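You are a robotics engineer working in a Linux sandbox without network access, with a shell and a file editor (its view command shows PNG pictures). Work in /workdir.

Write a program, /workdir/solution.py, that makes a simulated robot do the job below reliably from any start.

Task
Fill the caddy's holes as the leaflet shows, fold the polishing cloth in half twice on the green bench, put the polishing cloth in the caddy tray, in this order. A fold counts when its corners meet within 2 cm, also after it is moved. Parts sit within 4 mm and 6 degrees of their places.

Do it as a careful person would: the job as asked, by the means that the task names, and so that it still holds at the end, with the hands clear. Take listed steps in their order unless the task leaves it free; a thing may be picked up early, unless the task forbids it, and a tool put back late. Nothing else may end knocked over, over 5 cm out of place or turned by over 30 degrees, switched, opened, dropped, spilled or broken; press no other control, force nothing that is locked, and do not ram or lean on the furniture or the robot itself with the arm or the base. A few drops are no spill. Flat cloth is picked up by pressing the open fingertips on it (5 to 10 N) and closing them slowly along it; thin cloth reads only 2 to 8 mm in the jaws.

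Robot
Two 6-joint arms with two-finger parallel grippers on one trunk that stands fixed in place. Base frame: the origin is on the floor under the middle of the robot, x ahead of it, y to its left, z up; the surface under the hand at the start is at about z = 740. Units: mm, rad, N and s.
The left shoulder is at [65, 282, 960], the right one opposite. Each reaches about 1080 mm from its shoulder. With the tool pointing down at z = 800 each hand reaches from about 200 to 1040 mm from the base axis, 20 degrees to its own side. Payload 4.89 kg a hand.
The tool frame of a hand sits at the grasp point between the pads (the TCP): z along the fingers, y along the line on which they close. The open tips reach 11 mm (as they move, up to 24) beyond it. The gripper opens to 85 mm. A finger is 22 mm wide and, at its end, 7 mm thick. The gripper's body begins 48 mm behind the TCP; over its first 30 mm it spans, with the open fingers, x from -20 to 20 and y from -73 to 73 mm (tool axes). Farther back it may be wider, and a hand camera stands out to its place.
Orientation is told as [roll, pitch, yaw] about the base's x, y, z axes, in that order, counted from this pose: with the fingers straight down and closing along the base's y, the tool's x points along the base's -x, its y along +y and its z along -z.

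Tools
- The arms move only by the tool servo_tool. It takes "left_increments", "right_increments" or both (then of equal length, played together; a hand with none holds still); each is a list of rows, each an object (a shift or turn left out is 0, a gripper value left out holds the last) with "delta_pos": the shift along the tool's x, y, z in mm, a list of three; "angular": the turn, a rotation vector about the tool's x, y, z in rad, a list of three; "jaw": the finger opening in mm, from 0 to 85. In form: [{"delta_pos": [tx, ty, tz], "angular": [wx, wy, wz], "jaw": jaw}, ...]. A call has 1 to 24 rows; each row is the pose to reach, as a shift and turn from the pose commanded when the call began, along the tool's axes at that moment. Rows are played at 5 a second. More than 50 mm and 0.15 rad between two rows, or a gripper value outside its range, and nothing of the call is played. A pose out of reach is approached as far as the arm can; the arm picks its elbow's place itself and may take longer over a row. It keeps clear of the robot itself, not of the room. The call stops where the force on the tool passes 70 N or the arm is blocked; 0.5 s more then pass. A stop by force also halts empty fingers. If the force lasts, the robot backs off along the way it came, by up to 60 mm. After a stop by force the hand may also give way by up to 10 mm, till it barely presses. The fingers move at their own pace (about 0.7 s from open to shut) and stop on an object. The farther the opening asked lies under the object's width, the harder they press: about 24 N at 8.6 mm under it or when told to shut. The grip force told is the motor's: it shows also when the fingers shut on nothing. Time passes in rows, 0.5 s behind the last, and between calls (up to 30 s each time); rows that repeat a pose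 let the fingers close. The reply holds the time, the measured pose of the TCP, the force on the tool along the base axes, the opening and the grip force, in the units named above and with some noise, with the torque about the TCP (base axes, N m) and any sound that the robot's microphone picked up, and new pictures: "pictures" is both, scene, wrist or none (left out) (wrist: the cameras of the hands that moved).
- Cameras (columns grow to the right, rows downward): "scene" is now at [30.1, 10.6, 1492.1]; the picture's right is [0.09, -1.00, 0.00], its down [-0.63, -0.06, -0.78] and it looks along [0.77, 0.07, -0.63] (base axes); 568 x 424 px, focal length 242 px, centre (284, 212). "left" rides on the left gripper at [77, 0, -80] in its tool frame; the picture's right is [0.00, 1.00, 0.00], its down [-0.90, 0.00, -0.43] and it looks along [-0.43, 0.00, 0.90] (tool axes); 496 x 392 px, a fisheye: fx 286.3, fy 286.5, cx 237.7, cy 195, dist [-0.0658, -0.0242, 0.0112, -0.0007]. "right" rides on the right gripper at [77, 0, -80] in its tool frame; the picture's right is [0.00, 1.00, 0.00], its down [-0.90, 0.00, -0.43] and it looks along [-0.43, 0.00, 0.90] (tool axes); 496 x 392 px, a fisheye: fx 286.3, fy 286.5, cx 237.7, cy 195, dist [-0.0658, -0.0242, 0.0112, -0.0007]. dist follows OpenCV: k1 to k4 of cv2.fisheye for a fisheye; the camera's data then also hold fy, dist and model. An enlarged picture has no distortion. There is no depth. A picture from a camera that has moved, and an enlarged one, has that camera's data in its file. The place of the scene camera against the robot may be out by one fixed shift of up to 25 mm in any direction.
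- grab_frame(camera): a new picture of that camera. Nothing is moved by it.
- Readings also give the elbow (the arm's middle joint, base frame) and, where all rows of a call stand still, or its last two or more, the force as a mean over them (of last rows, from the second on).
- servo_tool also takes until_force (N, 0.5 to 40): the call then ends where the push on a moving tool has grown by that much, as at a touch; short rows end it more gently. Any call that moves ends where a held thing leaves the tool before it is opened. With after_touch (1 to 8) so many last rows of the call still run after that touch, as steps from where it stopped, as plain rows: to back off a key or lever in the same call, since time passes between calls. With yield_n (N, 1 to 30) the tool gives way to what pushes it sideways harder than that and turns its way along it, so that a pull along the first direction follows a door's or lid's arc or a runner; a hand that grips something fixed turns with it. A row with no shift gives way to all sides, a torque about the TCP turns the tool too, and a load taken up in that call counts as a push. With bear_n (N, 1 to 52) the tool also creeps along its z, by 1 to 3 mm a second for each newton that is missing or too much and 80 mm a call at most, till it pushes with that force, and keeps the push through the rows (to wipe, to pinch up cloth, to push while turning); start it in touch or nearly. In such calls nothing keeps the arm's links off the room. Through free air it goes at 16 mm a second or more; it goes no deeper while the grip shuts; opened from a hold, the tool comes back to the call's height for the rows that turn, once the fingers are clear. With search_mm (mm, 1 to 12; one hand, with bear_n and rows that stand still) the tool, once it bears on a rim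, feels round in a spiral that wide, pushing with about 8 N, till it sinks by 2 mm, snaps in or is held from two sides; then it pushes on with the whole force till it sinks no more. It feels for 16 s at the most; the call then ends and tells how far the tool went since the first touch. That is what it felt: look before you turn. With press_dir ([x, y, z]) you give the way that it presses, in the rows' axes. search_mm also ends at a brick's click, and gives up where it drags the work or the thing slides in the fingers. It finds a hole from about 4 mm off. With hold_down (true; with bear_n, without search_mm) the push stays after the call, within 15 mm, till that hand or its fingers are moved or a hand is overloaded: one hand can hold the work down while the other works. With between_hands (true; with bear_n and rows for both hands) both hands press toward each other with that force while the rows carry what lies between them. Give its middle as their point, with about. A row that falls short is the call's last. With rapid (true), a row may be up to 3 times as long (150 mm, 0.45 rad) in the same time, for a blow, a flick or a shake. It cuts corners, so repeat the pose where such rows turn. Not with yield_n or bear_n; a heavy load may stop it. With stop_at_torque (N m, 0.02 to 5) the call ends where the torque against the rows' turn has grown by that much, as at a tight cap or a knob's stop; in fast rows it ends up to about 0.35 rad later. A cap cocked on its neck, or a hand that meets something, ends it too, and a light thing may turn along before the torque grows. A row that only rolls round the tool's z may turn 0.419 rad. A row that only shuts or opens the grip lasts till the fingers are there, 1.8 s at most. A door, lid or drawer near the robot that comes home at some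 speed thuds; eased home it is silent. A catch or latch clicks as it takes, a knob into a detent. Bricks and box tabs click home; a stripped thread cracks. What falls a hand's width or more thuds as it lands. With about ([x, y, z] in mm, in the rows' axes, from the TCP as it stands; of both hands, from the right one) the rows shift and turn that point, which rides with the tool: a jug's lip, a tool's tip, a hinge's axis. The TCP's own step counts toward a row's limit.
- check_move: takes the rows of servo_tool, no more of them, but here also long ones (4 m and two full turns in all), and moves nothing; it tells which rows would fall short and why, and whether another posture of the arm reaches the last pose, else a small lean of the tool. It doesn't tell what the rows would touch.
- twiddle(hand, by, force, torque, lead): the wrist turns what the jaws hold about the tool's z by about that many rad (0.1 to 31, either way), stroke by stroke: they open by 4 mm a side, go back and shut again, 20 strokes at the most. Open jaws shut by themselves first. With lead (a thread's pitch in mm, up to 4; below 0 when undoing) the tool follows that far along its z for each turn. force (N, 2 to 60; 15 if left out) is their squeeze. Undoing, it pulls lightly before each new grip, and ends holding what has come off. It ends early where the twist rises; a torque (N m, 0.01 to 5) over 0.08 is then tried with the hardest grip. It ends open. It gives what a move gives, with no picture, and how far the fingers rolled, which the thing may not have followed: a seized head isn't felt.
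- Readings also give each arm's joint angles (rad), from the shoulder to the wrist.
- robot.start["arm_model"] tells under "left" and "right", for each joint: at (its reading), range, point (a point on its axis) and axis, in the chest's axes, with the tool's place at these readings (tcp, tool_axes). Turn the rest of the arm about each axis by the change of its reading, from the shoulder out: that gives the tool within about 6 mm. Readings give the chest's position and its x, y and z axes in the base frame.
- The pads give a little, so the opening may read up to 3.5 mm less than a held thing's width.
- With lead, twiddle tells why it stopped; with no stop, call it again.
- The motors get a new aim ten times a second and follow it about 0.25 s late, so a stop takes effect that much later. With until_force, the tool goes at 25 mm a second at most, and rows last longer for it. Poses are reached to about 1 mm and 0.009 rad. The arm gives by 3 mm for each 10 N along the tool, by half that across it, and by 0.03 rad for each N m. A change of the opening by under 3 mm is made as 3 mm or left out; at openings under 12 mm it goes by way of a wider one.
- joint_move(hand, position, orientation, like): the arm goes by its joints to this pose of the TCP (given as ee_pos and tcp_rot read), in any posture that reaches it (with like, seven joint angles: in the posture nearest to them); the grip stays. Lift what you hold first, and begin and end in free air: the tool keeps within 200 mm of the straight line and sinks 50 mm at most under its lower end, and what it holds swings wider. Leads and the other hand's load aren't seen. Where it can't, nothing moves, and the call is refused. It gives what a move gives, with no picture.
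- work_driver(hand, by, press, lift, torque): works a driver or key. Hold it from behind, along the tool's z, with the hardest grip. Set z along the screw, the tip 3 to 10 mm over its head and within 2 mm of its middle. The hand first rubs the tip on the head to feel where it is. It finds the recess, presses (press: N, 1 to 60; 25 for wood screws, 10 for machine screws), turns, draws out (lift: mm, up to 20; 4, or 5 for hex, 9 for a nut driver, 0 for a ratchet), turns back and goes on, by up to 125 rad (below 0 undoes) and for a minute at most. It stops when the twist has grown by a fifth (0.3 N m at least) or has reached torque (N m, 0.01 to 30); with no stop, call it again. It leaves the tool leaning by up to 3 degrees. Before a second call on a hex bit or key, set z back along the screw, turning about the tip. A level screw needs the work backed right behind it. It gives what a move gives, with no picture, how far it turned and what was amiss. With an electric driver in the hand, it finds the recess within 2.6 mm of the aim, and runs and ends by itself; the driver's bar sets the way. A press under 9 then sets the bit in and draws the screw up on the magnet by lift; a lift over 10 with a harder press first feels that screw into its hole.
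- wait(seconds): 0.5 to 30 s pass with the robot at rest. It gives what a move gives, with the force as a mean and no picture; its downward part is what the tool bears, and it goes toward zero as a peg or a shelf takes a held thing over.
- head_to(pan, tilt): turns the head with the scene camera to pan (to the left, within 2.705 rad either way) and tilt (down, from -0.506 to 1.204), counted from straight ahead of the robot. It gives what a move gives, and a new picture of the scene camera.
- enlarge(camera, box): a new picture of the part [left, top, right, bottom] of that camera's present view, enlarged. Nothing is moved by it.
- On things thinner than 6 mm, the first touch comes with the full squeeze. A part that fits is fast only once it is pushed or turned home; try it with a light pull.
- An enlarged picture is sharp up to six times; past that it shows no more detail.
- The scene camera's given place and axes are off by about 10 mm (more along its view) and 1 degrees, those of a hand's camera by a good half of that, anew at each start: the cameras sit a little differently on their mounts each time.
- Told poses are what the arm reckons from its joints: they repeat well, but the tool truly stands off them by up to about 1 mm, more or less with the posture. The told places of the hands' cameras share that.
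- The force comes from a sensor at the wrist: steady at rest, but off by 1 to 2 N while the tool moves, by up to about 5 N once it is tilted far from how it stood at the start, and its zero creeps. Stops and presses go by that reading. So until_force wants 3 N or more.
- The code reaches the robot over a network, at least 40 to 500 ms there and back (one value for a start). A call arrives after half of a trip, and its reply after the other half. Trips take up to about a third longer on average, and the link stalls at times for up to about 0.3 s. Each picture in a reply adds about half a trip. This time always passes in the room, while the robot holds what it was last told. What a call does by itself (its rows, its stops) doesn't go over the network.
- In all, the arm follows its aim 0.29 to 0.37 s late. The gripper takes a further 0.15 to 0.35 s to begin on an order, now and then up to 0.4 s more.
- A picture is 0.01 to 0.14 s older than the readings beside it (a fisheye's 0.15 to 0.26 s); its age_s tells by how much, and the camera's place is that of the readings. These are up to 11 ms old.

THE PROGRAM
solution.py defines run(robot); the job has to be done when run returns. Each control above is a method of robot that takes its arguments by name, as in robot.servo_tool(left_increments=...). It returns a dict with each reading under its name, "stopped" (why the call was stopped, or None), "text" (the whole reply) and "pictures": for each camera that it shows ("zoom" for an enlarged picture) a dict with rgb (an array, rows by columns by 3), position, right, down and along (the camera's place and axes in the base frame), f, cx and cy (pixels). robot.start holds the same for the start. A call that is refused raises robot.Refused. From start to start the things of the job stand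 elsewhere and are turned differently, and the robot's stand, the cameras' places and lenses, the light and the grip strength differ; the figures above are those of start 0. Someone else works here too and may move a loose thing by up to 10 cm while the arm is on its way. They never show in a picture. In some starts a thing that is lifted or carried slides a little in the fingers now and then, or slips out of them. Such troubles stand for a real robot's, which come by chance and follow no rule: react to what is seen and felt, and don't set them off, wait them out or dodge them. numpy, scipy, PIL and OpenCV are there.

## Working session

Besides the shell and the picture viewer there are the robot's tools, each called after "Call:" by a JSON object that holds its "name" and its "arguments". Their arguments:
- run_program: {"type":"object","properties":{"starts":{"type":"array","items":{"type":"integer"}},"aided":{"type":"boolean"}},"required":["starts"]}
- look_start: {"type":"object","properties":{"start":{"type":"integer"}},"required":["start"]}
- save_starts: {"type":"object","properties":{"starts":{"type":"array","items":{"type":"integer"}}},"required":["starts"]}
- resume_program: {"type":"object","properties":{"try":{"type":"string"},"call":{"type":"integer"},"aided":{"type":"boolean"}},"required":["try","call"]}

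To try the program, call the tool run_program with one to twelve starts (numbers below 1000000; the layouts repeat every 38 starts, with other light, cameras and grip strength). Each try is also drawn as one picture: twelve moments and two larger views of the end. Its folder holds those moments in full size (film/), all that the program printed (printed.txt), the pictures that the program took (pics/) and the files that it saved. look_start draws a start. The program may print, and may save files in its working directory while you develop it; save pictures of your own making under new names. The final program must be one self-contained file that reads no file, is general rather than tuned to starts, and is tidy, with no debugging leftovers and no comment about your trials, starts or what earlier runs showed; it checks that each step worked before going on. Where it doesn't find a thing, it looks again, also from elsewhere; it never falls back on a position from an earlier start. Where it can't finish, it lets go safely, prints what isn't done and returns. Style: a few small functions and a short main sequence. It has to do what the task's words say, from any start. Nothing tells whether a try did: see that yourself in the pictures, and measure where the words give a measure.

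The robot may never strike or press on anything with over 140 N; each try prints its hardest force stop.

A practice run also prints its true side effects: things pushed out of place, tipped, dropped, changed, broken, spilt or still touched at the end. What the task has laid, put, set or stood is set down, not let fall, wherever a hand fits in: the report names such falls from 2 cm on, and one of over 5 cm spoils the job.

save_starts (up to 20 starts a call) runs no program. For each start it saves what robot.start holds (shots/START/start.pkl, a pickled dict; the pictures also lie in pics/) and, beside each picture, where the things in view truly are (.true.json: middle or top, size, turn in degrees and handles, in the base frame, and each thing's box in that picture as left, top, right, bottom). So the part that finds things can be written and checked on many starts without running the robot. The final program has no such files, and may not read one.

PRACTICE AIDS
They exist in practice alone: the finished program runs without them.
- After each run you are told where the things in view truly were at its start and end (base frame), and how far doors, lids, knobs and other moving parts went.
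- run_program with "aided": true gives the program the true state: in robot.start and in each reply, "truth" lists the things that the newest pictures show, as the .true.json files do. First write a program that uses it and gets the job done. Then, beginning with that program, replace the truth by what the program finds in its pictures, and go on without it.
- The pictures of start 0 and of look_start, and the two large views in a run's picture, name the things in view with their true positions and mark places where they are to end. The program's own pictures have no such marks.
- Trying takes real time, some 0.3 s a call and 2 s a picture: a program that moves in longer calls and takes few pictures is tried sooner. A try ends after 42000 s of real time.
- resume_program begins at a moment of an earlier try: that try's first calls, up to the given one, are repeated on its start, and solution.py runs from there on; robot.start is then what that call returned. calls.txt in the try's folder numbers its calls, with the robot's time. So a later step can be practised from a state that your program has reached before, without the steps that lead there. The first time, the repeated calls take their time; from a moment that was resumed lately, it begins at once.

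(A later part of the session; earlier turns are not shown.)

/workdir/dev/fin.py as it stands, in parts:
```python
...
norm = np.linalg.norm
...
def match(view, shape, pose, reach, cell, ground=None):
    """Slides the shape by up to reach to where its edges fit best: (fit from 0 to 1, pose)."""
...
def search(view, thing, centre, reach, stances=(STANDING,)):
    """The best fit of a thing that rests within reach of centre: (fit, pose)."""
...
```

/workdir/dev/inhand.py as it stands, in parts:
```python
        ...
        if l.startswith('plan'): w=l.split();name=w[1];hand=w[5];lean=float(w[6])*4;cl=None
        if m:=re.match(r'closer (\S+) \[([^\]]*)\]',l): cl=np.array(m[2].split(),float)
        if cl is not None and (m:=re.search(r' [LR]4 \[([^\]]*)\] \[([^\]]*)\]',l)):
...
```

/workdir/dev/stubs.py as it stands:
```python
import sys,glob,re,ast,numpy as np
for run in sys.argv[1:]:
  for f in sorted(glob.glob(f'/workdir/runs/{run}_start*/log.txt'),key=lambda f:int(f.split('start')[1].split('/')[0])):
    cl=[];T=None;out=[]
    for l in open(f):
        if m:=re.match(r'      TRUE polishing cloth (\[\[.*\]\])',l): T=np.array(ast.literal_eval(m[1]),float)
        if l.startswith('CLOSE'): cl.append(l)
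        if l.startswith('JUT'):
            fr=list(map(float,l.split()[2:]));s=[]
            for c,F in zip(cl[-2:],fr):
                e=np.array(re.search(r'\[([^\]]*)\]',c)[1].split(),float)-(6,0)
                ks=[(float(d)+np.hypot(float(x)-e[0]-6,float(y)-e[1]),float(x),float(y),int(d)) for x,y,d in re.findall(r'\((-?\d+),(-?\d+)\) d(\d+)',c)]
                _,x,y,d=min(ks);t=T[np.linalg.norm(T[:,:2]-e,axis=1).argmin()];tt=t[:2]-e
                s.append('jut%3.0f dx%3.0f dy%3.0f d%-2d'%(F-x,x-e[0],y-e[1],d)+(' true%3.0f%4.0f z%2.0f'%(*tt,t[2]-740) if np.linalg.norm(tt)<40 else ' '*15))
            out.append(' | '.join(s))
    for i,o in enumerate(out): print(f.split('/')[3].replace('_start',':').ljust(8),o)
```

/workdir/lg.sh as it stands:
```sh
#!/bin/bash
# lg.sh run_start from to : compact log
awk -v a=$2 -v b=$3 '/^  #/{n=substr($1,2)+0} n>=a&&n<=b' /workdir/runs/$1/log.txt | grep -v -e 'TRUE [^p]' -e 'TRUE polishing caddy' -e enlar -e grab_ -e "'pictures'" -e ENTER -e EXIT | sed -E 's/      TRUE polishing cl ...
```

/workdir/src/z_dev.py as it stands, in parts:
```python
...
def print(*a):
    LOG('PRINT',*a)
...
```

```bash
cd /workdir; python3 dev/stubs.py 105 091 | head -70; ./lg.sh 105_start141 219 245
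```

```text
105:137  jut 12 dx  2 dy  1 d0  true  1   2 z 0 | jut 11 dx  3 dy  1 d0  true -2   2 z 6
105:137  jut 22 dx -1 dy -5 d3  true  0   0 z-4 | jut 19 dx  2 dy  5 d26               
105:138  jut 13 dx  2 dy -4 d31 true  2  -1 z-7 | jut 13 dx  0 dy  2 d20 true  0   1 z-1
105:138  jut 24 dx -1 dy -4 d13 true  2  -3 z-9 | jut 20 dx  2 dy  3 d15               
105:139  jut 14 dx  0 dy -2 d14 true  0   0 z-4 | jut 10 dx  3 dy  2 d41 true  2  -2 z-7
105:139  jut 20 dx  2 dy -2 d18 true  1  -0 z-5 | jut 20 dx  1 dy  5 d31               
105:139  jut 14 dx  1 dy -2 d0  true  0  -1 z-4 | jut 12 dx  2 dy  3 d19 true  1  -1 z-2
105:139  jut 21 dx  2 dy -1 d4  true -1  -1 z 1 | jut 21 dx  1 dy  5 d4                
105:140  jut 14 dx  0 dy -2 d29 true -4  -4 z13 | jut 11 dx  1 dy -2 d36 true -1  -2 z 5
105:140  jut 20 dx  2 dy -1 d9  true  0   2 z-4 | jut 19 dx  2 dy  3 d7                
105:141  jut  3 dx 11 dy -2 d21 true 12 -14 z 1 | jut 12 dx  2 dy  1 d11 true -1  -1 z 0
105:141  jut 20 dx  2 dy -2 d27 true  1   1 z 1 | jut 20 dx  2 dy  2 d15               
105:142  jut 10 dx  4 dy -2 d6  true  4   1 z-8 | jut 13 dx  1 dy  0 d0  true -1   0 z 4
105:142  jut 20 dx  2 dy -2 d0  true  1   0 z 0 | jut 21 dx  1 dy  3 d0                
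105:143  jut 11 dx  3 dy -2 d0  true  2   0 z 0 | jut  4 dx 10 dy  3 d22 true  8   1 z-13
105:143  jut 21 dx  2 dy -1 d15 true  1   0 z-4 | jut 21 dx  1 dy  5 d20               
105:144  jut  6 dx  7 dy -4 d53 true  3  -4 z-10 | jut 10 dx  3 dy  0 d0  true  1  -1 z 0
105:144  jut 18 dx  3 dy -2 d8  true  2   2 z-4 | jut 22 dx  0 dy  5 d13               
105:144  jut 12 dx  1 dy -1 d20 true  1   1 z-1 | jut 12 dx  1 dy  3 d22 true  0   2 z-2
105:144  jut 20 dx  1 dy -5 d6  true -1  -1 z-5 | jut 21 dx  1 dy  2 d4                
105:145  jut 12 dx  2 dy -2 d0  true  1   0 z-1 | jut 13 dx  1 dy  3 d25 true  0   1 z-1
105:145  jut 21 dx  1 dy -4 d13 true  1   0 z-4 | jut 20 dx  2 dy  3 d1                
105:146  jut 12 dx  2 dy -3 d0  true  0  -1 z-1 | jut 12 dx  2 dy  4 d29 true  2  -1 z-7
105:146  jut 20 dx  2 dy -4 d17 true  1  -0 z-8 | jut 20 dx  2 dy  4 d25               
105:146  jut 12 dx  3 dy  0 d5  true  1   0 z 1 | jut 13 dx  2 dy  3 d0  true  1  -1 z-4
105:146  jut 22 dx  1 dy -2 d2  true -1  -1 z 2 | jut 21 dx  2 dy  4 d9                
105:147  jut 13 dx  1 dy -2 d25 true  0  -0 z-2 | jut 14 dx  1 dy  1 d0  true -1  -1 z-2
105:147  jut 21 dx  1 dy -4 d7  true  0  -0 z-2 | jut 20 dx  2 dy  0 d9                
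105:148  jut 11 dx  3 dy -2 d16 true  3  -1 z 1 | jut  8 dx  6 dy  0 d49 true  4  -2 z-9
105:148  jut 20 dx  2 dy -0 d14 true  2   2 z-5 | jut 21 dx  1 dy  4 d19               
091:20   jut  9 dx  4 dy  2 d35 true  2   2 z12 | jut  3 dx 11 dy  8 d8  true 23  10 z 1
091:20   jut 17 dx  3 dy  0 d0  true  2   3 z-3 | jut 20 dx  1 dy  1 d12               
091:21   jut 12 dx  2 dy -3 d0  true  0  -1 z-3 | jut 12 dx  1 dy  1 d25 true  0  -2 z-1
091:21   jut 20 dx  2 dy -3 d0  true  0  -1 z-4 | jut 19 dx  3 dy  3 d13               
091:31   jut 14 dx  1 dy -1 d0  true  0  -0 z-2 | jut 13 dx  1 dy  2 d32 true  1  -1 z-1
091:31   jut 22 dx  1 dy -4 d0  true -1  -2 z 0 | jut 20 dx  2 dy  2 d8                
091:44   jut 14 dx  1 dy -1 d22 true  0  -1 z 5 | jut  5 dx  8 dy  2 d32 true  6   0 z-12
091:44   jut 20 dx  2 dy -2 d7  true  0  -2 z 4 | jut 21 dx  1 dy  1 d7                
091:51   jut 16 dx -2 dy-13 d80 true  6  -0 z-10 | jut 13 dx  1 dy  2 d0  true -1   1 z 1
091:51   jut 18 dx  3 dy -0 d12 true  4   3 z-6 | jut 20 dx  1 dy  5 d18               
091:54   jut 12 dx  3 dy -0 d10 true  1  -0 z 1 | jut 12 dx  3 dy  4 d10 true  1   0 z-6
091:54   jut 16 dx  6 dy  0 d30 true  3   2 z-8 | jut 19 dx  3 dy  5 d38               
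091:66   jut 14 dx  0 dy -4 d22 true  1  -2 z-2 | jut 12 dx  3 dy  4 d27 true  3   2 z-6
091:66   jut 21 dx  1 dy -4 d0  true  1  -1 z-4 | jut 20 dx  2 dy  4 d25               
091:71   jut 13 dx  0 dy -2 d19 true -2  -2 z 5 | jut  8 dx  6 dy  2 d42 true  3   2 z 7
091:71   jut 18 dx  3 dy -8 d9  true  2  -3 z-11 | jut 19 dx  2 dy  4 d19               
091:71   jut 11 dx  2 dy -3 d0  true  0  -1 z-2 | jut  4 dx 10 dy  2 d63 true  4   1 z-8
CLOSE [613 -86] (616,-86) d19 off[  4. 225.]
CLOSE [613 -86] (616,-89) d1 off[  2. 225.]
CURL right 0
  #220 L12 [669 151 872] a0 w60 R12 [668 -35 873] a0 w60 
CLOSE [617 206] (618,201) d1 off[  3. 227.]
CLOSE [613 -90] (615,-88) d2 off[  1. 226.]
FREE [  0.  142   2. ] [   1.7 -146    2. ]
NEAT 289 0.82 2.23
  #222 L5 [672 149 784] a0 w60 R5 [670 -37 784] a0 w60 
  #223 L9 [672 149 759] a-1 F[0.6 -0.2 1.5] w60 R9 [670 -37 760] a0 F[0.5 0.2 1.8] w60 {'until_force': 4}
   T 844,190,763 | 617,204,741 | 614,-88,741 | 841,-77,742
  #224 L8 [672 149 759] a-1 F[0.2 -0.1 4.6] w60 R8 [670 -37 759] a0 F[-0.2 0.1 4.7] w60 {'bear_n': 5}
  #225 L16 [569 187 759] a0 F[1.6 -1.0 4.4] w60 R16 [570 0.8 760] a0 F[1.6 -0.3 3.7] w60 {'bear_n': 5}
   T 743,231,763 | 528,226,742 | 515,-51,740 | 742,-41,744
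  #226 L4 [569 188 867] a0 w60 R4 [570 1.1 867] a0 w60 
   T 743,231,763 | 527,226,741 | 514,-51,740 | 742,-41,743
CLOSE [521.  239] (526,238) d21 off[ 12. 217.]
CLOSE [521.  -49] (517,-49) d11 off[  4. 225.]
JUT 528 529 529
  #228 check t=None/1093  left hand would fall short: row 2,3,4,5,6,7,8,9 (row 2: joint 4 at its end (1 is at the shoulder); short by 18 mm and 0.087 rad; another posture
  #229 check t=None/1093  left hand would fall short: row 8,9 (row 8: joint 4 at its end (1 is at the shoulder); short by 11 mm and 0.0 rad; another posture of the arm re
  #230 check t=None/1093  every row is in reach
TILT 1.1
  #231 L16 [528 270 901] [ 29  -6 -93] w70 R16 [528 -80 901] [-29  -6  93] w70 
  #232 L6 [506 170 751] [ 63  -3 -96] w70 
  #233 L24 [525 200 781] [ 63  -3 -96] w70 
   T 743,231,763 | 530,227,741 | 514,-51,740 | 742,-41,743
  #234 L8 [525 230 781] [ 63  -3 -96] w70 
   T 743,231,763 | 526,236,743 | 514,-51,740 | 742,-41,743
  #235 R8 [494 19 749] [-80  -1  97] w70 
   T 743,231,763 | 527,233,743 | 514,-51,740 | 742,-41,743
  #236 R24 [513 -10 779] [-80  -1  97] w70 
   T 743,231,763 | 527,233,743 | 514,-50,741 | 742,-41,743
  #237 R8 [513 -40 780] [-80  -1  97] w70 
   T 743,231,763 | 527,233,743 | 515,-52,745 | 742,-41,743
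  #238 L21 [503 230 754] [ 63  -3 -96] w1.5 R21 [500 -41 747] [-81  -1  97] w1.5 
   T 743,231,763 | 527,225,742 | 514,-50,745 | 742,-41,743
  #239 L3 [503 230 754] [ 63  -3 -96] w1.5 R3 [500 -41 747] [-81  -1  97] w1.5 
  #240 L19 [550 203 1090] [  0  -7 -90] w1.5 R19 [553 -62 1090] [ 0 -7 90] w1.5 
   T 588,216,800 | 550,198,1064 | 553,-71,1078 | 577,-68,793
  #241 L24 [665 254 978] [   0   -7 -120] w1.5 R24 [530 21 978] [ 0 -7 60] w1.5 
   T 534,322,751 | 662,250,953 | 526,13,965 | 531,42,682
  #242 L13 [804 174 918] [   0   -7 -120] w1.5 R13 [669 -58 918] [ 0 -7 60] w1.5 
   T 720,238,758 | 802,170,893 | 665,-66,905 | 564,0,746
   T 720,238,758 | 802,170,893 | 665,-66,906 | 564,0,746
CLOSE [707 247] (721,240) d52 off[  2. 107.]
CLOSE [558 -10] (565,3) d2 off[  3. 122.]
FREE [ 10 146   2. ] [  -1.3 -133    2. ]
NEAT 280 0 2.35
  #244 L10 [742 215 817] [  34   -6 -126] w1.5 R10 [598 -11 816] [-35  -6  61] w1.5 
   T 720,238,758 | 752,203,795 | 600,-23,806 | 564,0,746
CLOSE [719 246] (725,238) d40 off[ 5. 44.]
CLOSE [560  -3.9] (567,2) d5 off[ 4. 41.]
FREE [  0.2 141   2. ] [   2.3 -139    2. ]
NEAT 280 0 5.02
```

```bash
cd /workdir; python3 dev/story.py 105 140 141 138 | fold -w 220; ls runs | sed 's/_start.*//' | uniq -c | tail -40 | awk '{printf "%s:%s ",$2,$1}'; cat dev/layers.py; cat dev/ears.py | head -40
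```

```text
138: 
   SITE#300(526,-87) s.2 l2 one s.42 r? s.41 r3 sp255 s.74 L1w4 R0 s.83 n(295,0,12) cl8/7 L2 R3 s.97 n(290,22,38) cl2/1 cr2/1 F#398 n(290,13,24) n(289,24,6) n(290,0,1) fold<4 10> s.51 s.51 slide<3 9> F#438 n(147,1,0) n(1
41,35,15) n(145,27,5) fold<12> s.26 s.26 slide<16> stow<15> s.24 STOWED#494:87.
140: 
   SITE#91(529,-90) s.19 l0 one s.44 r? s.53 r1 sp253 s.58 l? s.53 r0 s.37 l1 sp254 s.64 SWIVEL s.63 L2x L2w2 R3 s.7 SWIVEL s.69 L0 R3 s.7 SWIVEL s.73 L2 R3 s.37 l0 one s.39 r? s.36 r1 sp254 s.58 l0 sp254 s.67 SWIVEL s.6
6 L2 R1w4 s.73 SWIVEL s.73 L3 R0w2 s.83 n(255,24,25) SWIVEL s.81 L1 R0w2 s.82 n(291,35,0) F#413 n(285,25,37) n(278,21,0) n(284,0,2) fold<3 10> s.5 s.49 slide<4 10> F#452 n(136,4,2) n(142,25,18) n(142,22,3) fold<14> s.26 
s.25 slide<21> stow<22> s.24 STOWED#508:82.
141: [#73 the cork block is not where it was] 
   SITE#116(528,-90) s.17 l0 one s.59 SWIVEL s.56 r? one s.36 l0 s.48 l1 sp255 s.68 r3 s.4 l0 sp254 s.82 n(290,16,18) cl1/1 cr0/1 F#219 n(289,1,2) n(280,0,2) n(281,0,5) fold<19 19> s.5 s.5 slide<19 15> F#258 n(138,16,4) 
n(136,39,18) n(137,0,1) fold<27> s.26 s.26 slide<25> stow<23> s.24 STOWED#314:83.
067:12 068:1 069:5 070:8 071:1 072:1 073:1 074:1 075:1 076:1 077:1 078:1 079:10 080:1 081:1 082:10 083:1 084:1 085:1 086:1 087:4 088:10 089:1 090:1 091:8 092:1 093:1 094:1 095:1 096:1 097:1 098:1 099:1 100:10 101:1 102:1 103:1 104:10 105:12 106:1 # layers.py RUN...: top, 2nd, 3rd layer's corner relative to the bottom one: after fold 2 (x into the cloth, y outward, z) and in the tray (u inward, v, z)
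import sys,glob,re,ast,numpy as np
A=[];B=[]
for run in sys.argv[1:]:
  for f in sorted(glob.glob(f'/workdir/runs/{run}_start*/log.txt'),key=lambda f:int(f.split('start')[1].split('/')[0])):
    T=None;S={};cad=52
    for l in open(f):
        if m:=re.match(r'      TRUE polishing caddy \[.*\] (\S+)',l): cad=float(m[1])
        if m:=re.match(r'      TRUE polishing cloth (\[\[.*\]\])',l): T=np.array(ast.literal_eval(m[1]),float)
        if l.startswith('ENTER fold'): P=None
        if l.startswith('EXIT clamp'): P=T
        if m:=re.match(r'FOLDED (\S+) (.*)',l):
            c=np.array(ast.literal_eval(m[2]),float)
            if float(m[1])>200:
                held=list(np.argsort(P[:,0])[:2]);free=[i for i in range(4) if i not in held]
                held.sort(key=lambda i:c[i,1]);free.sort(key=lambda i:c[i,1]);order=[held[0],free[0],free[1],held[1]];S['f1']=c[order]
            else: S['f2']=c[order]
        if l.startswith('TRAY'): w=re.sub(r'np.float64|[(),]','',l).split()[1:];ang=np.radians(float(w[1])+float(w[2])+cad)
        if l.startswith('EXIT stow'): S['end']=T[order]@np.array([[np.cos(ang),-np.sin(ang),0],[np.sin(ang),np.cos(ang),0],[0,0,1]])
    if 'end' not in S: continue
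    a=S['f2'][:3]-S['f2'][3];b=S['end'][:3]-S['end'][3];e=S['end'];g=max(np.linalg.norm(p-q) for p in e for q in e)
    fm=lambda a:' |'.join('%4d%4d%4d'%tuple(p) for p in a.round())
    print(f.split('/')[3].replace('_start',':').ljust(7),fm(a),'  ||',fm(b),' ',round(g))
    if g<30: A.append(a);B.append(b)
print('median ',fm(np.median(A,0)),'  ||',fm(np.median(B,0)));np.save('/workdir/view/ends.npy',B)
import sys,glob,re,ast,numpy as np
for f in sorted(glob.glob('/workdir/runs/*_start*/log.txt')):
    run=f.split('/')[3]
    if run[:3]<sys.argv[1]: continue
    T=None;cl=[];pre=None;n=0;sm=0
    for l in open(f):
        if m:=re.match(r'  #(\d+) ',l): n=int(m[1])
        if m:=re.match(r'      TRUE polishing cloth (\[\[.*\]\])',l): T=np.array(ast.literal_eval(m[1]),float)
        if l.startswith('CLOSE'):
            m=re.search(r'\((-?\d+),(-?\d+)\) d(\d+) off\[ *(\d+)',l)
            cl.append([int(x) for x in m.groups()] if m else [0,0,-1,-1])
        if l.startswith('NEAT'): ch=float(l.split()[1])
        if l.startswith('JUT') and ch>200 and T is not None:
            fr=float(l.split()[2]);o=[]
            for a,b in zip(cl[-4:-2],cl[-2:]):
                t=T[np.linalg.norm(T[:,:2]-b[:2],axis=1).argmin()]
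                o.append(f'd{a[2]}/{a[3]}>d{b[2]}/{b[3]} x{t[0]-fr+13:.0f} z{t[2]-741:.0f}')
            pre=(n,o,max(int(re.search(r'x(-?\d+)',q)[1]) for q in o),max(c[2] for c in cl[-4:-2]))
        if l.startswith('FOLDED 297') and pre:
            P=np.array(ast.literal_eval(l.split(' ',2)[2]));g=[np.linalg.norm(np.diff(P[P[:,1]*s>0],axis=0)).round() for s in (1,-1)]
            if pre[2]>7 or pre[3]>=40 or max(g)>16: print(run,*pre[:2],*g)
            else: print('.',end='')
            pre=None
```

```bash
cd /workdir; cat > dev/gates.py <<'EOF'
# gates.py RUN...: what was seen at each fold against the final gap
import sys,glob,re,ast,numpy as np
rows=[]
for run in sys.argv[1:]:
  for f in sorted(glob.glob(f'/workdir/runs/{run}_start*/log.txt'),key=lambda f:int(f.split('start')[1].split('/')[0])):
    T=None;cl=[];cur={};neat=[];k=0;ob=[]
    def pick(c):
        e=np.array(re.search(r'\[([^\]]*)\]',c)[1].split(),float)
        ks=[(float(d)+np.hypot(float(x)-e[0],float(y)-e[1]),int(d)) for x,y,d in re.findall(r'\((-?\d+),(-?\d+)\) d(\d+)',c)]
        return min(ks)[1] if ks else -1
    for l in open(f):
        if m:=re.match(r'      TRUE polishing cloth (\[\[.*\]\])',l): T=np.array(ast.literal_eval(m[1]),float)
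        if l.startswith('CLOSE'): cl.append(l)
        if l.startswith('SITE'): cur={};ob=[]
        if l.startswith('ENTER fold'): neat=[]
        if l.startswith('NEAT'): neat.append((float(l.split()[1]),pick(cl[-2]) if len(cl)>1 else 0,pick(cl[-1]) if cl else 0))
        if l.startswith('OBLONG'): ob.append([float(x) for x in l.split()[1:]])
        if (m:=re.match(r'FOLDED (\S+) (.*)',l)):
            c=np.array(ast.literal_eval(m[2]),float)
            if float(m[1])>200:
                g=[np.linalg.norm(np.diff(c[c[:,1]*s>0],axis=0)) if (c[:,1]*s>0).sum()==2 else 99 for s in (1,-1)]
                cur['f1']='%3.0f d%-2d d%-2d>%3.0f d%-2d d%-2d'%(*neat[0],*neat[-1])+' <%2.0f %2.0f>'%tuple(g)
            else:
                cur['f2']='%3.0f d%-2d d%-2d>%3.0f d%-2d d%-2d'%(*neat[0],*neat[-1])+' <%2.0f>'%max(np.linalg.norm(p-q) for p in c for q in c)
        if l.startswith('EXIT stow') and T is not None: cur['g']=max(np.linalg.norm(p-q) for p in T for q in T)
        if l.startswith(('STOWED',)) and 'g' in cur and 'f2' in cur and 'f1' in cur:
            o=ob[-1];o2=ob[-2];o1=[x for x in ob if x[1]>0.8][-1]
            s=lambda o:'%3.0f %3.0f %.2f'%(o[0]*297 if len(o)<6 else o[4],o[1]*297 if len(o)<6 else o[5],o[3])
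            rows.append((cur['g'],f.split('/')[3].replace('_start',':').ljust(8)+cur['f1']+' '+s(o1)+' | '+cur['f2']+' '+s(o2)+' | '+s(o)))
for g,r in sorted(rows): print('%2.0f'%g,r)
EOF
python3 dev/gates.py 088 091 100 105
```

```text
 8 100:84  290 d0  d7 >288 d0  d7  < 3  4> 150 304 0.96 | 140 d25 d0 >139 d0  d0  < 7> 154 154 0.97 | 149 149 0.97
 8 105:147 291 d26 d0 >287 d17 d0  < 9  7> 152 303 0.95 | 146 d0  d14>136 d62 d1  < 9> 153 152 0.97 | 146 151 0.96
 9 091:21  292 d0  d25>287 d0  d8  < 3  5> 153 305 0.95 | 143 d0  d6 >143 d3  d12 < 9> 153 154 0.96 | 145 151 0.96
 9 105:148 288 d11 d15>285 d0  d0  < 6  3> 154 302 0.95 | 145 d14 d0 >141 d0  d18 <12> 157 153 0.95 | 148 150 0.97
 9 100:85  290 d12 d5 >285 d4  d3  < 3  2> 152 301 0.97 | 144 d12 d8 >142 d8  d6  < 4> 152 152 0.97 | 145 150 0.92
 9 091:44  293 d24 d5 >289 d0  d79 <12  4> 153 303 0.95 | 146 d0  d0 >137 d6  d19 <11> 154 152 0.97 | 150 149 0.96
10 100:79  293 d25 d0 >286 d4  d43 <10  6> 151 301 0.95 | 147 d0  d11>130 d41 d6  <14> 154 153 0.96 | 152 147 0.95
10 100:76  287 d12 d0 >282 d3  d0  < 7  2> 151 301 0.97 | 143 d3  d6 >140 d52 d6  < 6> 153 151 0.97 | 152 148 0.94
11 091:66  292 d22 d12>287 d0  d0  < 3  5> 153 302 0.96 | 142 d0  d0 >143 d20 d6  < 9> 153 153 0.97 | 150 147 0.96
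12 091:31  293 d0  d23>282 d0  d3  < 2  9> 153 303 0.95 | 142 d0  d1 >145 d4  d10 <15> 155 155 0.95 | 151 149 0.95
13 105:142 292 d0  d0 >290 d0  d0  < 5  4> 151 301 0.97 | 144 d0  d0 >140 d6  d14 < 6> 152 155 0.97 | 149 150 0.95
13 105:146 294 d8  d0 >282 d1  d16 <11  5> 150 304 0.97 | 146 d0  d2 >141 d47 d0  <18> 154 153 0.95 | 150 147 0.95
13 100:81  292 d0  d28>286 d0  d0  < 3  6> 152 301 0.97 | 145 d0  d2 >138 d0  d20 <10> 153 153 0.97 | 147 151 0.95
13 091:54  285 d17 d0 >287 d0  d10 < 4  2> 151 301 0.97 | 142 d6  d4 >144 d23 d2  <12> 155 154 0.96 | 150 149 0.96
14 105:144 292 d18 d14>286 d0  d2  < 8  6> 152 302 0.97 | 143 d0  d3 >143 d16 d4  <10> 155 153 0.96 | 147 152 0.96
14 091:51  288 d40 d0 >291 d0  d0  <13  1> 152 303 0.95 | 144 d2  d0 >142 d0  d1  <20> 153 154 0.96 | 148 150 0.95
14 100:78  292 d2  d22>282 d0  d55 <13  7> 151 302 0.96 | 140 d28 d0 >144 d0  d3  <14> 155 153 0.96 | 151 150 0.94
15 105:138 290 d13 d24>290 d0  d1  < 4 10> 153 301 0.97 | 147 d1  d0 >145 d27 d5  <12> 153 154 0.97 | 148 149 0.97
15 105:143 296 d0  d0 >286 d2  d0  < 8  2> 150 304 0.96 | 140 d0  d0 >143 d5  d1  < 9> 154 153 0.94 | 155 148 0.92
16 105:137 291 d0  d0 >285 d0  d0  < 4  9> 152 302 0.96 | 146 d0  d3 >136 d2  d5  <14> 153 154 0.95 | 149 147 0.97
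17 100:87  290 d11 d12>289 d0  d0  < 6  4> 153 305 0.95 | 143 d0  d0 >141 d20 d2  < 7> 152 152 0.97 | 146 147 0.95
17 105:139 291 d0  d18>281 d13 d0  < 8  9> 152 301 0.97 | 144 d0  d2 >146 d1  d1  <14> 153 152 0.98 | 145 147 0.95
18 105:145 294 d0  d20>287 d2  d0  <13 11> 154 305 0.94 | 142 d0  d0 >144 d0  d5  <12> 152 153 0.97 | 146 148 0.96
20 100:83  288 d17 d56>290 d0  d0  <10 13> 153 301 0.95 | 143 d0  d7 >144 d9  d6  <13> 153 152 0.97 | 150 147 0.96
21 100:80  290 d12 d13>292 d0  d44 <21 14> 152 300 0.97 | 142 d45 d11>142 d10 d3  <18> 153 153 0.97 | 146 148 0.96
22 105:140 285 d25 d37>284 d54 d2  < 3 10> 152 302 0.95 | 136 d4  d2 >142 d22 d3  <13> 153 151 0.97 | 148 151 0.95
23 105:141 289 d1  d2 >281 d40 d5  <20 20> 151 302 0.96 | 138 d16 d4 >137 d0  d1  <26> 152 155 0.97 | 151 150 0.95
23 100:88  285 d13 d33>289 d0  d0  < 6 15> 150 300 0.97 | 144 d7  d1 >139 d7  d5  <17> 152 151 0.98 | 147 151 0.95
32 091:20  290 d44 d9 >285 d11 d0  <15 22> 151 300 0.97 | 140 d0  d6 >145 d39 d12 <30> 155 157 0.96 | 153 148 0.95
```

```bash
cd /workdir; ls runs/*/my_*p.jpg | sed 's/\/my.*//' | uniq -c; cat dev/peer.py | head -50; cat dev/pick.py
```

```text
      3 runs/067_start11
      6 runs/067_start13
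      3 runs/067_start14
      3 runs/067_start15
      3 runs/067_start16
      3 runs/067_start2
      3 runs/067_start4
      3 runs/067_start6
      3 runs/067_start7
      1 runs/070_start18
      1 runs/070_start5
      1 runs/077_start17
import sys;sys.path.insert(0,'/workdir/dev')
from common import *
import glob,pickle
NS=lib('g_cloth');globals().update(NS)
ims=[]
for f in sorted(glob.glob('/workdir/runs/0[67]*/peer_*.pkl')):
    pic,vp,mount,c,length,h,t=pickle.load(open(f,'rb'))
    if (length<1)!=(sys.argv[1]=='2'): continue
    v=View(pic,mount);im=pic['rgb'][...,::-1].copy()
    C=np.array(t['own_corners'],float);fr=Pose(*c)
    for p in C:
        if norm(p-fr.p)<90: cv2.circle(im,tuple(int(x) for x in v.pixels(p)),5,(0,0,255),1)
    im=cv2.resize(im,(440,330),interpolation=cv2.INTER_AREA)
    cv2.putText(im,f.split('/')[3][1:].replace('start',''),(3,18),0,0.6,(255,255,255),1)
    ims.append(im)
print(len(ims),pic['rgb'].shape)
while len(ims)%4: ims.append(0*ims[0])
cv2.imwrite('/workdir/view/a.png',np.vstack([np.hstack(ims[i:i+4]) for i in range(0,len(ims),4)][:4]))
# pick.py run cols height start:lo-hi ... : montage of my pictures whose call numbers lie in the ranges
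import sys,glob,cv2,numpy as np,os
run,cols,H=sys.argv[1],int(sys.argv[2]),int(sys.argv[3]);W=H*4//3;rows=[]
for a in sys.argv[4:]:
    s,r=a.split(':');lo,hi=map(int,r.split('-'));ims=[]
    for f in sorted(glob.glob(f'/workdir/runs/{run}_start{s}/my_*{os.environ.get("K","")}.jpg')):
        n=int(f.split('my_')[1][:4])
        if lo<=n<=hi:
            im=cv2.resize(cv2.imread(f),(W,H),interpolation=cv2.INTER_AREA);cv2.putText(im,f'{s}#{n}',(3,14),0,0.5,(255,255,255),1);ims.append(im)
    if not os.environ.get('PACK'): ims+=[np.zeros((H,W,3),np.uint8)]*(-len(ims)%cols)
    rows+=ims
rows+=[np.zeros((H,W,3),np.uint8)]*(-len(rows)%cols)
cv2.imwrite('/workdir/view/a.png',np.vstack([np.hstack(rows[i:i+cols]) for i in range(0,len(rows),cols)]))
```

```bash
cd /workdir; python3 dev/peer.py 2
```

```text
13 (496, 496, 3)
```

View /workdir/view/a.png

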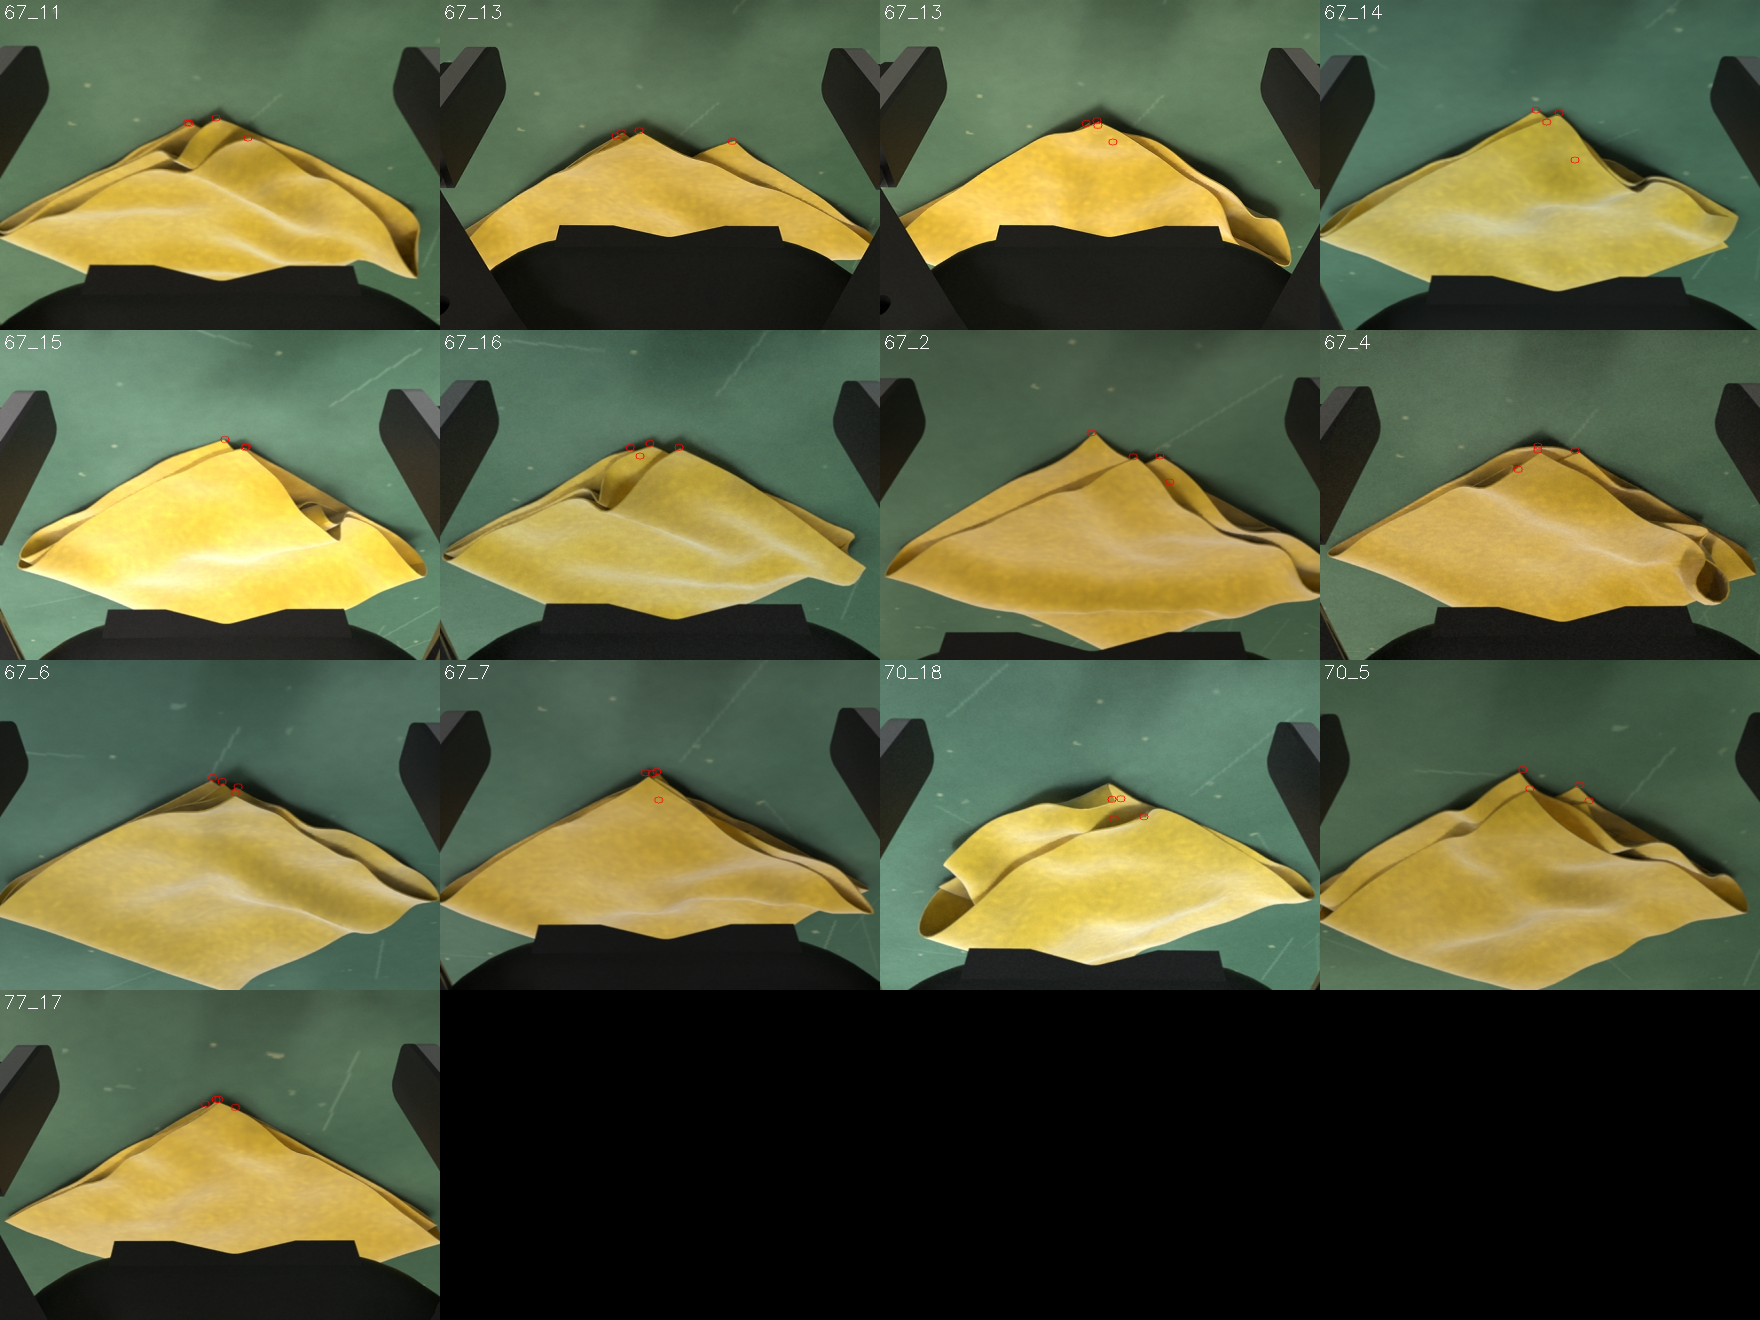

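```bash
cd /workdir; for r in 105_start141 105_start140 100_start80 100_start88 100_start83 091_start20 105_start145; do echo $r; grep FOLDED runs/$r/log.txt | tail -2; done; ./lg.sh 105_start141 244 250; python3 dev/layers.py 091 100 105
```

```text
105_start141
FOLDED 297.0 [[2, 158, 14], [12, 146, 2], [-8, -137, 5], [-18, -120, 5]]
FOLDED 148.5 [[-3, 69, 1], [22, 61, 2], [3, 72, 11], [5, 77, 8]]
105_start140
FOLDED 297.0 [[-20, -109, 1], [-6, 181, 9], [-7, 179, 11], [-15, -109, 10]]
FOLDED 148.5 [[-4, 73, 5], [-5, 71, 1], [-1, 72, 1], [-2, 66, 13]]
100_start80
FOLDED 297.0 [[-1, -140, 16], [4, 137, 10], [-13, 146, 1], [5, -147, 5]]
FOLDED 148.5 [[5, 75, 17], [-1, 68, 1], [-2, 75, 3], [-3, 69, 7]]
100_start88
FOLDED 297.0 [[5, 151, 2], [-3, -137, 14], [-5, -144, 1], [0, 147, 1]]
FOLDED 148.5 [[-2, 71, 3], [8, 71, 17], [-4, 72, 10], [0, 74, 9]]
100_start83
FOLDED 297.0 [[-2, 141, 10], [-1, 146, 1], [-1, -147, 4], [7, -142, 13]]
FOLDED 148.5 [[0, 73, 3], [-3, 73, 5], [-4, 72, 7], [1, 64, 13]]
091_start20
FOLDED 297.0 [[3, 146, 17], [16, -134, 2], [-4, -142, 1], [-2, 145, 3]]
FOLDED 148.5 [[-2, 73, 1], [9, 51, 8], [0, 79, 2], [-10, 63, 2]]
105_start145
FOLDED 297.0 [[-3, 146, 14], [-1, 147, 1], [-6, -145, 2], [0, -145, 11]]
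FOLDED 148.5 [[0, 73, 2], [0, 73, 7], [-1, 73, 12], [3, 68, 13]]
  #244 L10 [742 215 817] [  34   -6 -126] w1.5 R10 [598 -11 816] [-35  -6  61] w1.5 
   T 720,238,758 | 752,203,795 | 600,-23,806 | 564,0,746
CLOSE [719 246] (725,238) d40 off[ 5. 44.]
CLOSE [560  -3.9] (567,2) d5 off[ 4. 41.]
FREE [  0.2 141   2. ] [   2.3 -139    2. ]
NEAT 280 0 5.02
  #246 L8 [705 240 771] [  52   -4 -127] w1.5 R8 [563 11 772] [-52  -4  63] w1.5 
   T 717,240,753 | 721,225,754 | 567,-1,764 | 564,1,748
  #247 L2 [706 240 771] [  52   -4 -127] w11 R2 [563 11 772] [-52  -4  63] w11 
   T 714,244,749 | 718,226,751 | 566,1,762 | 563,0,746
  #248 L4 [710 236 777] [  52   -4 -127] w29 R4 [567 9.4 778] [-52  -4  63] w29 
   T 714,245,748 | 717,227,751 | 567,1,762 | 564,0,747
  #249 L9 [729 272 878] [  52   -4 -127] w29 R9 [544 -25 879] [-52  -4  63] w29 
   T 727,254,754 | 729,239,742 | 562,10,745 | 563,29,745
FOLDED 297 2,158,14 | 12,146,2 | -8,-137,5 | -18,-120,5
  #250 L22 [699 83 1173] [  0   3 -17] w29 R22 [539 -520 1120] a0 w29 
091:20    11 -22   7 |   2   6   1 |  -8 -10   1   ||   27  -7   5 |  -3   3   1 |   2 -14   4   32
091:21    -2  -8   4 |  -1   1   5 |  -1  -5   1   ||    5  -5   5 |  -2  -2   5 |   2  -8   0   9
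091:31   -13  -8   1 |  -4   3   3 |  -6  -8   0   ||    0  -7  10 |  -1   1   9 |   2 -10   6   12
091:44    -9   1   6 |  -6   1   6 |  -7   1   0   ||   -2  -6   7 |  -3  -6   6 |  -4  -6   0   9
091:51     4  20   2 |   2  19  -1 |  -4  16  -2   ||   -4  12   6 |  -8  12   1 |  -9   7   0   14
091:54    -2   4   2 |  -3   6   0 |  -5  -6   2   ||   -1   4   2 |  -4   1   0 |   1  -9   2   13
091:66    -2  -2   8 |  -3   3   6 |  -7  -5   4   ||    3  -3   9 |  -2  -4   9 |   1  -9   6   11
100:76     5   2   3 |  -1   0   2 |   4   0  -1   ||   10   4  -1 |   4  -3   0 |   6  -1  -2   10
100:78    -9  -8   8 |  -5  -5   6 |  -3  -3   0   ||    1 -14   3 |  -2 -13   4 |   2  -3  -1   14
100:79     4  13   2 |   5   9   1 |   2   9   1   ||    3   8   5 |   5   8   4 |  -4   6   1   10
100:80     6   7  16 |  -2   1   6 |  -1   7   2   ||   -8  12  16 | -10   2  12 | -16   5   6   21
100:81     4  -2   5 |  -5   1   4 |   3   6   4   ||   12   3   5 |   2  -4   6 |   1   3   5   13
100:83     1  -9  10 |  -4  -1   4 |  -3   0   2   ||   15  -6  11 |   2  -5   7 |   1  -4   5   20
100:84    -4   0   2 |  -4   3   1 |  -7   1   0   ||    4  -6   3 |   1  -4   1 |  -2  -5   0   8
100:85    -1   0   4 |  -2  -2   1 |   0  -3   1   ||    6  -2   6 |   4  -5   4 |   6  -5   1   9
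100:87     1  -4   5 |  -5   0   5 |  -2  -1   2   ||   13  -2  10 |   2  -3  11 |   2  -1   6   17
100:88    10   0  14 |  -2   1   7 |   2   3   6   ||   17   6  15 |   6  -2  10 |   2   2   6   23
105:137    3  10  10 |   2  10   4 |  -3   7   0   ||    3   6  13 |   1   7   5 |  -4   1   0   16
105:138   -3  -4  11 |  -4  -3   5 |  -4  -3   4   ||    9  -6  11 |   6  -6   3 |   0  -4   3   15
105:139   -3  -9  10 |  -4  -1   7 |   1  -6   3   ||   12  -7  11 |   3  -4  10 |   7  -2   4   17
105:140   -1  -6  12 |  -3   1   4 |  -4  -1   0   ||   16  -7  13 |   6  -4   5 |   3  -6   1   22
105:141  -19  11   9 | -17  16   6 | -25   8  -1   ||  -12  -4   7 | -14   0   7 | -20 -12  -1   23
105:142    1   1   6 |  -1   3   3 |  -2   4   2   ||    8  -4   9 |   4  -3   5 |   2  -1   5   13
105:143   -6   0   3 |  -3   2   2 |   2  -2   0   ||    2  -1   2 |  -8 -11   1 |   4  -2   0   15
105:144    1  -4   9 |  -4  -1   8 |   1   3   9   ||   10  -3   9 |   2  -7  10 |   0   1  11   14
105:145    3  -5  11 |  -1   0  10 |   0   0   5   ||   14  -1  11 |   6  -2  13 |   3  -1   6   18
105:146    8  14   7 |   2  17   7 |   4  15   5   ||    2  10   8 |  -6   8   7 |  -5   9   5   13
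105:147    0   8   3 |  -2   4   3 |   1   6   2   ||    2   5   6 |   1   1   5 |  -1   4   4   8
105:148   -1  11   3 |  -2  12   1 |  -6   5   0   ||   -1   6   3 |  -3   7   2 |  -4  -1   0   9
median     0   0   6 |  -3   1   4 |  -2   0   2   ||    4  -2   8 |   1  -3   5 |   1  -1   2
```

```bash
cd /workdir; cat > dev/creep.py <<'EOF'
# creep.py RUN_startN...: the layers' corners relative to the bottom one, call by call from fold 2 on (distance, height)
import sys,re,ast,numpy as np
for r in sys.argv[1:]:
    L=open(f'/workdir/runs/{r}/log.txt').read().split('\n')
    k=max(i for i,l in enumerate(L) if l.startswith('FOLDED 148'));k1=max(i for i,l in enumerate(L[:k]) if l.startswith('FOLDED 297'))
    P=None
    for l in L[:k1]:
        if m:=re.match(r'      TRUE polishing cloth (\[\[.*\]\])',l): T=np.array(ast.literal_eval(m[1]),float)
        if l.startswith('EXIT clamp'): P=T
    c=np.array(ast.literal_eval(L[k1].split(' ',2)[2]),float)
    held=list(np.argsort(P[:,0])[:2]);free=[i for i in range(4) if i not in held]
    held.sort(key=lambda i:c[i,1]);free.sort(key=lambda i:c[i,1]);order=[held[0],free[0],free[1],held[1]]
    print(r,order);call=''
    for l in L[k-12:]:
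        if l.startswith('  #'): call=re.sub(r'servo t=\S+|F\[[^]]*\]|\.\d| g\d+','',l)[:70]
        if l.startswith(('ENTER','EXIT')): print('   ',l)
        if m:=re.match(r'      TRUE polishing cloth (\[\[.*\]\])',l):
            T=np.array(ast.literal_eval(m[1]),float)[order]
            print(' |'.join('%4d%4d%4d'%tuple(p) for p in T[:3]-T[3]),' @%4d%5d%5d'%tuple(T[3]),call)
EOF
python3 dev/creep.py 105_start140 100_start88 105_start145
```

```text
105_start140 [np.int64(3), 0, 1, np.int64(2)]
  -2  -9  28 |   4  -3  26 |  -3  -1   0  @ 678  105  741   #476  L7 [672 96 771] [  52   -4 -128]  w2 R7 [605 -6 771] [-51  -5 
  -1 -12  30 |   2  -2  22 |  -3  -1   0  @ 677  105  741   #477  L2 [672 96 771] [  52   -4 -128]  w12 R2 [605 -7 771] [-52  -5
   0 -11  29 |   0  -2  23 |  -4   0   0  @ 678  105  741   #478  L4 [677 93 778] [  52   -5 -128]  w30 R4 [610 -9 778] [-52  -5
  -4  -5  12 |  -2   2   4 |  -4   1   0  @ 678  105  741   #479  L9 [696 128 878] [  52   -5 -128]  w30 R9 [586 -42 879] [-52  
    EXIT fold
    ENTER stow
    ENTER slide_out
  -3  -5  12 |  -2   2   4 |  -4   1   0  @ 678  105  741   #485  L9 [703 6 761] [  0   0 -34]  w60 {'until_force': 4} stopped i
   0  -6  20 |  -6  -2  13 |  -3  -4   2  @ 506   10  731   #487  L15 [603 -6 761] [ 0  0 34]  w60 {'bear_n': 5}
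   0  -5  20 |  -6  -1  12 |  -3  -3   2  @ 505    9  731   #488  L4 [603 -6 869] [ 0  0 34]  w60 
    EXIT slide_out
    ENTER clamp
   4  -6  10 |  -3  -1   5 |  -3  -3   1  @ 503    9  747   #496  R21 [513 5 780] [-80  -2  97]  w70 
   1  -6   1 |  -3  -2   1 |  -3  -4   1  @ 502   10  746   #497  R21 [500 4 746] [-81  -1  97]  w3 
    EXIT clamp
  -5  -6   0 |  -3   0   3 |  -5  -1   2  @ 694 -210 1097   #499  R24 [688 -212 1098] [-55  -5  33]  w3 
  -9   2  -3 |  -4   2   1 |  -5   3   1  @ 784 -414 1109   #500  R12 [777 -410 1109] [-29 -10 -30]  w3 
  -9   1  -2 |  -4   1   1 |  -5   3   1  @ 899 -293  778   #501  R22 [893 -289 779] [-30 -10 -30]  w3 
 -14  -3   1 |  -5   1   2 |  -5   3   2  @ 902 -291  776   #502  R2 [893 -289 779] [-29 -10 -30]  w11 
 -12  -3   1 |  -4   1   1 |  -5   3   1  @ 905 -289  774   #503  R4 [891 -293 781] [-29 -10 -30]  w30 
 -16  -7  13 |  -7  -1   5 |  -6   2   1  @ 913 -278  747   #504  R9 [895 -268 925] [-26 -14 -31]  w30 
    EXIT stow
100_start88 [np.int64(1), 2, 3, np.int64(0)]
   9  -7  22 |   7  -4  24 |   4   1   7  @ 721  300  745   #460  L7 [719 290 772] [  52   -4 -127]  w2 R7 [654 184 771] [-52  -
   9  -8  22 |   7  -4  24 |   4   1   7  @ 721  300  745   #461 enlar t=None/3414 {'camera': 'left', 'box': [128, 150, 348, 315
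  11 -11  28 |   4  -3  24 |   2   2   8  @ 721  300  742   #463  L2 [719 290 772] [  52   -4 -127]  w11 R2 [654 184 771] [-52  
  13 -10  26 |   4  -2  23 |   3   3   7  @ 721  300  742   #464  L4 [724 288 778] [  52   -4 -127]  w29 R4 [659 181 777] [-52  
   9  -5  14 |  -1   2   7 |   3   2   6  @ 721  300  743   #465  L9 [743 323 880] [  52   -4 -127]  w29 R9 [636 147 879] [-52  
    EXIT fold
    ENTER stow
    ENTER slide_out
  10  -6  15 |   0   1   7 |   3   2   7  @ 721  300  743   #471  L9 [746 202 761] [  0   0 -33]  w60 {'until_force': 4} stopped
  10  -6  14 |   0   1   7 |   3   2   7  @ 721  300  743   #472  L8 [747 202 760] [  0   0 -33]  w60 {'bear_n': 5}
   8   6  16 |  -2   0   6 |  -2   4   6  @ 551  203  740   #473  L15 [650 187 760] [ 0  0 33]  w60 {'bear_n': 5}
   8   6  16 |  -1  -1   6 |  -1   4   6  @ 550  203  739   #474  L4 [649 188 868] [ 0  0 34]  w60 
    EXIT slide_out
    ENTER clamp
   8   6  11 |  -1   0   7 |  -1   4   6  @ 551  203  748   #482  R22 [564 197 780] [-80  -1  97]  w70 
   5   4   1 |  -3  -2   2 |  -2   3   2  @ 551  204  746   #484  R21 [550 197 747] [-80  -1  97]  w3 
   5   4   0 |  -3  -2   1 |  -2   3   1  @ 551  204  747   #485  R3 [550 197 747] [-80  -1  97]  w3 
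    EXIT clamp
   0   7  -4 |   1  -2   3 |  -3   1   2  @ 848   32 1106   #487  R24 [853 27 1106] [-39  -5 144]  w3 
  -2   7  -4 |   1  -1   3 |  -3   2   2  @ 881    5 1109   #488  R2 [887 2 1109] [-33  -6 152]  w3 
  -2   7  -5 |   1  -1   2 |  -3   2   1  @ 882    5 1109   #489 enlar t=None/3599 {'camera': 'scene', 'box': [246, 93, 367, 184
  -2   7  -4 |   2   0   3 |  -2   2   2  @ 776 -122  780   #490  R23 [782 -124 780] [-29 -10 151]  w3 
   1   9   0 |   3   1   4 |  -1   3   3  @ 774 -126  778   #491  R2 [782 -125 779] [-29 -10 151]  w11 
   0  10  -2 |   2   1   3 |  -2   3   2  @ 773 -129  777   #492  R4 [785 -121 781] [-29 -10 151]  w29 
   6  17  15 |   5   3  10 |   0   3   6  @ 760 -141  748   #493  R9 [779 -145 924] [-29 -10 151]  w29 
    EXIT stow
105_start145 [np.int64(3), 2, 1, np.int64(0)]
  -1 -13  26 |   3  -5  26 |   0  -3  10  @ 773  134  742   #231  L7 [767 124 771] [  52   -4 -126]  w1 R7 [702 16 771] [-52  -4
   2 -12  25 |   2  -5  26 |   0  -2   4  @ 773  134  742   #232  L2 [767 124 772] [  52   -4 -126]  w12 R2 [702 15 771] [-52  -
   4 -12  24 |   3  -5  24 |   0  -2   4  @ 773  134  742   #233  L4 [772 122 778] [  52   -4 -126]  w30 R4 [707 14 777] [-52  -
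   0  -6  11 |  -1   0  10 |   0  -1   5  @ 773  134  742   #234  L9 [791 158 880] [  52   -4 -126]  w30 R9 [685 -20 879] [-52  
    EXIT fold
    ENTER stow
    ENTER slide_out
   0  -7  11 |  -1   0  11 |   0  -1   5  @ 773  134  742   #240  L9 [798 32 761] [  0   0 -34]  w60 {'until_force': 4} stopped 
   1  -7  12 |  -1   0  12 |   1  -1   6  @ 773  134  741   #241  L8 [798 32 760] [  0   0 -34]  w60 {'bear_n': 5}
   7  -3  13 |  -1  -2  12 |   1   0   6  @ 599   36  740   #242  L14 [702 18 760] [ 0  0 34]  w60 {'bear_n': 5}
   6  -3  11 |  -1  -2  10 |   1   0   5  @ 599   36  740   #243  L4 [701 18 868] [ 0  0 34]  w60 
    EXIT slide_out
    ENTER clamp
   6  -3   6 |  -1  -2   6 |   1   0   1  @ 600   36  750   #251  R21 [611 27 780] [-81  -1  97]  w70 
   5  -3   2 |  -2  -3   2 |   0   0   1  @ 600   36  746   #252  R21 [599 26 747] [-80  -1  97]  w3 
   4  -3   2 |  -2  -3   2 |   0   0   1  @ 600   36  746   #253  R3 [599 26 747] [-80  -1  97]  w3 
    EXIT clamp
   3  -5  -5 |  -1  -3   1 |   1   0  -1  @ 930 -293 1112   #254  R24 [926 -301 1110] [-29  -9  67]  w3 
   3  -5  -4 |  -1  -3   1 |   1   0  -1  @ 796 -198  780   #255  R23 [792 -206 779] [-30  -9  67]  w3 
   5  -5  -2 |   1  -3   2 |   1  -1   0  @ 793 -196  778   #256  R2 [792 -206 779] [-29 -10  67]  w12 
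   5  -5  -3 |   0  -2   1 |   0  -1   0  @ 792 -194  775   #257  R4 [797 -208 781] [-29 -10  66]  w30 
  11  -9  11 |   4  -5  13 |   2  -3   6  @ 779 -186  747   #258  R9 [771 -205 924] [-29 -10  66]  w30 
    EXIT stow
```

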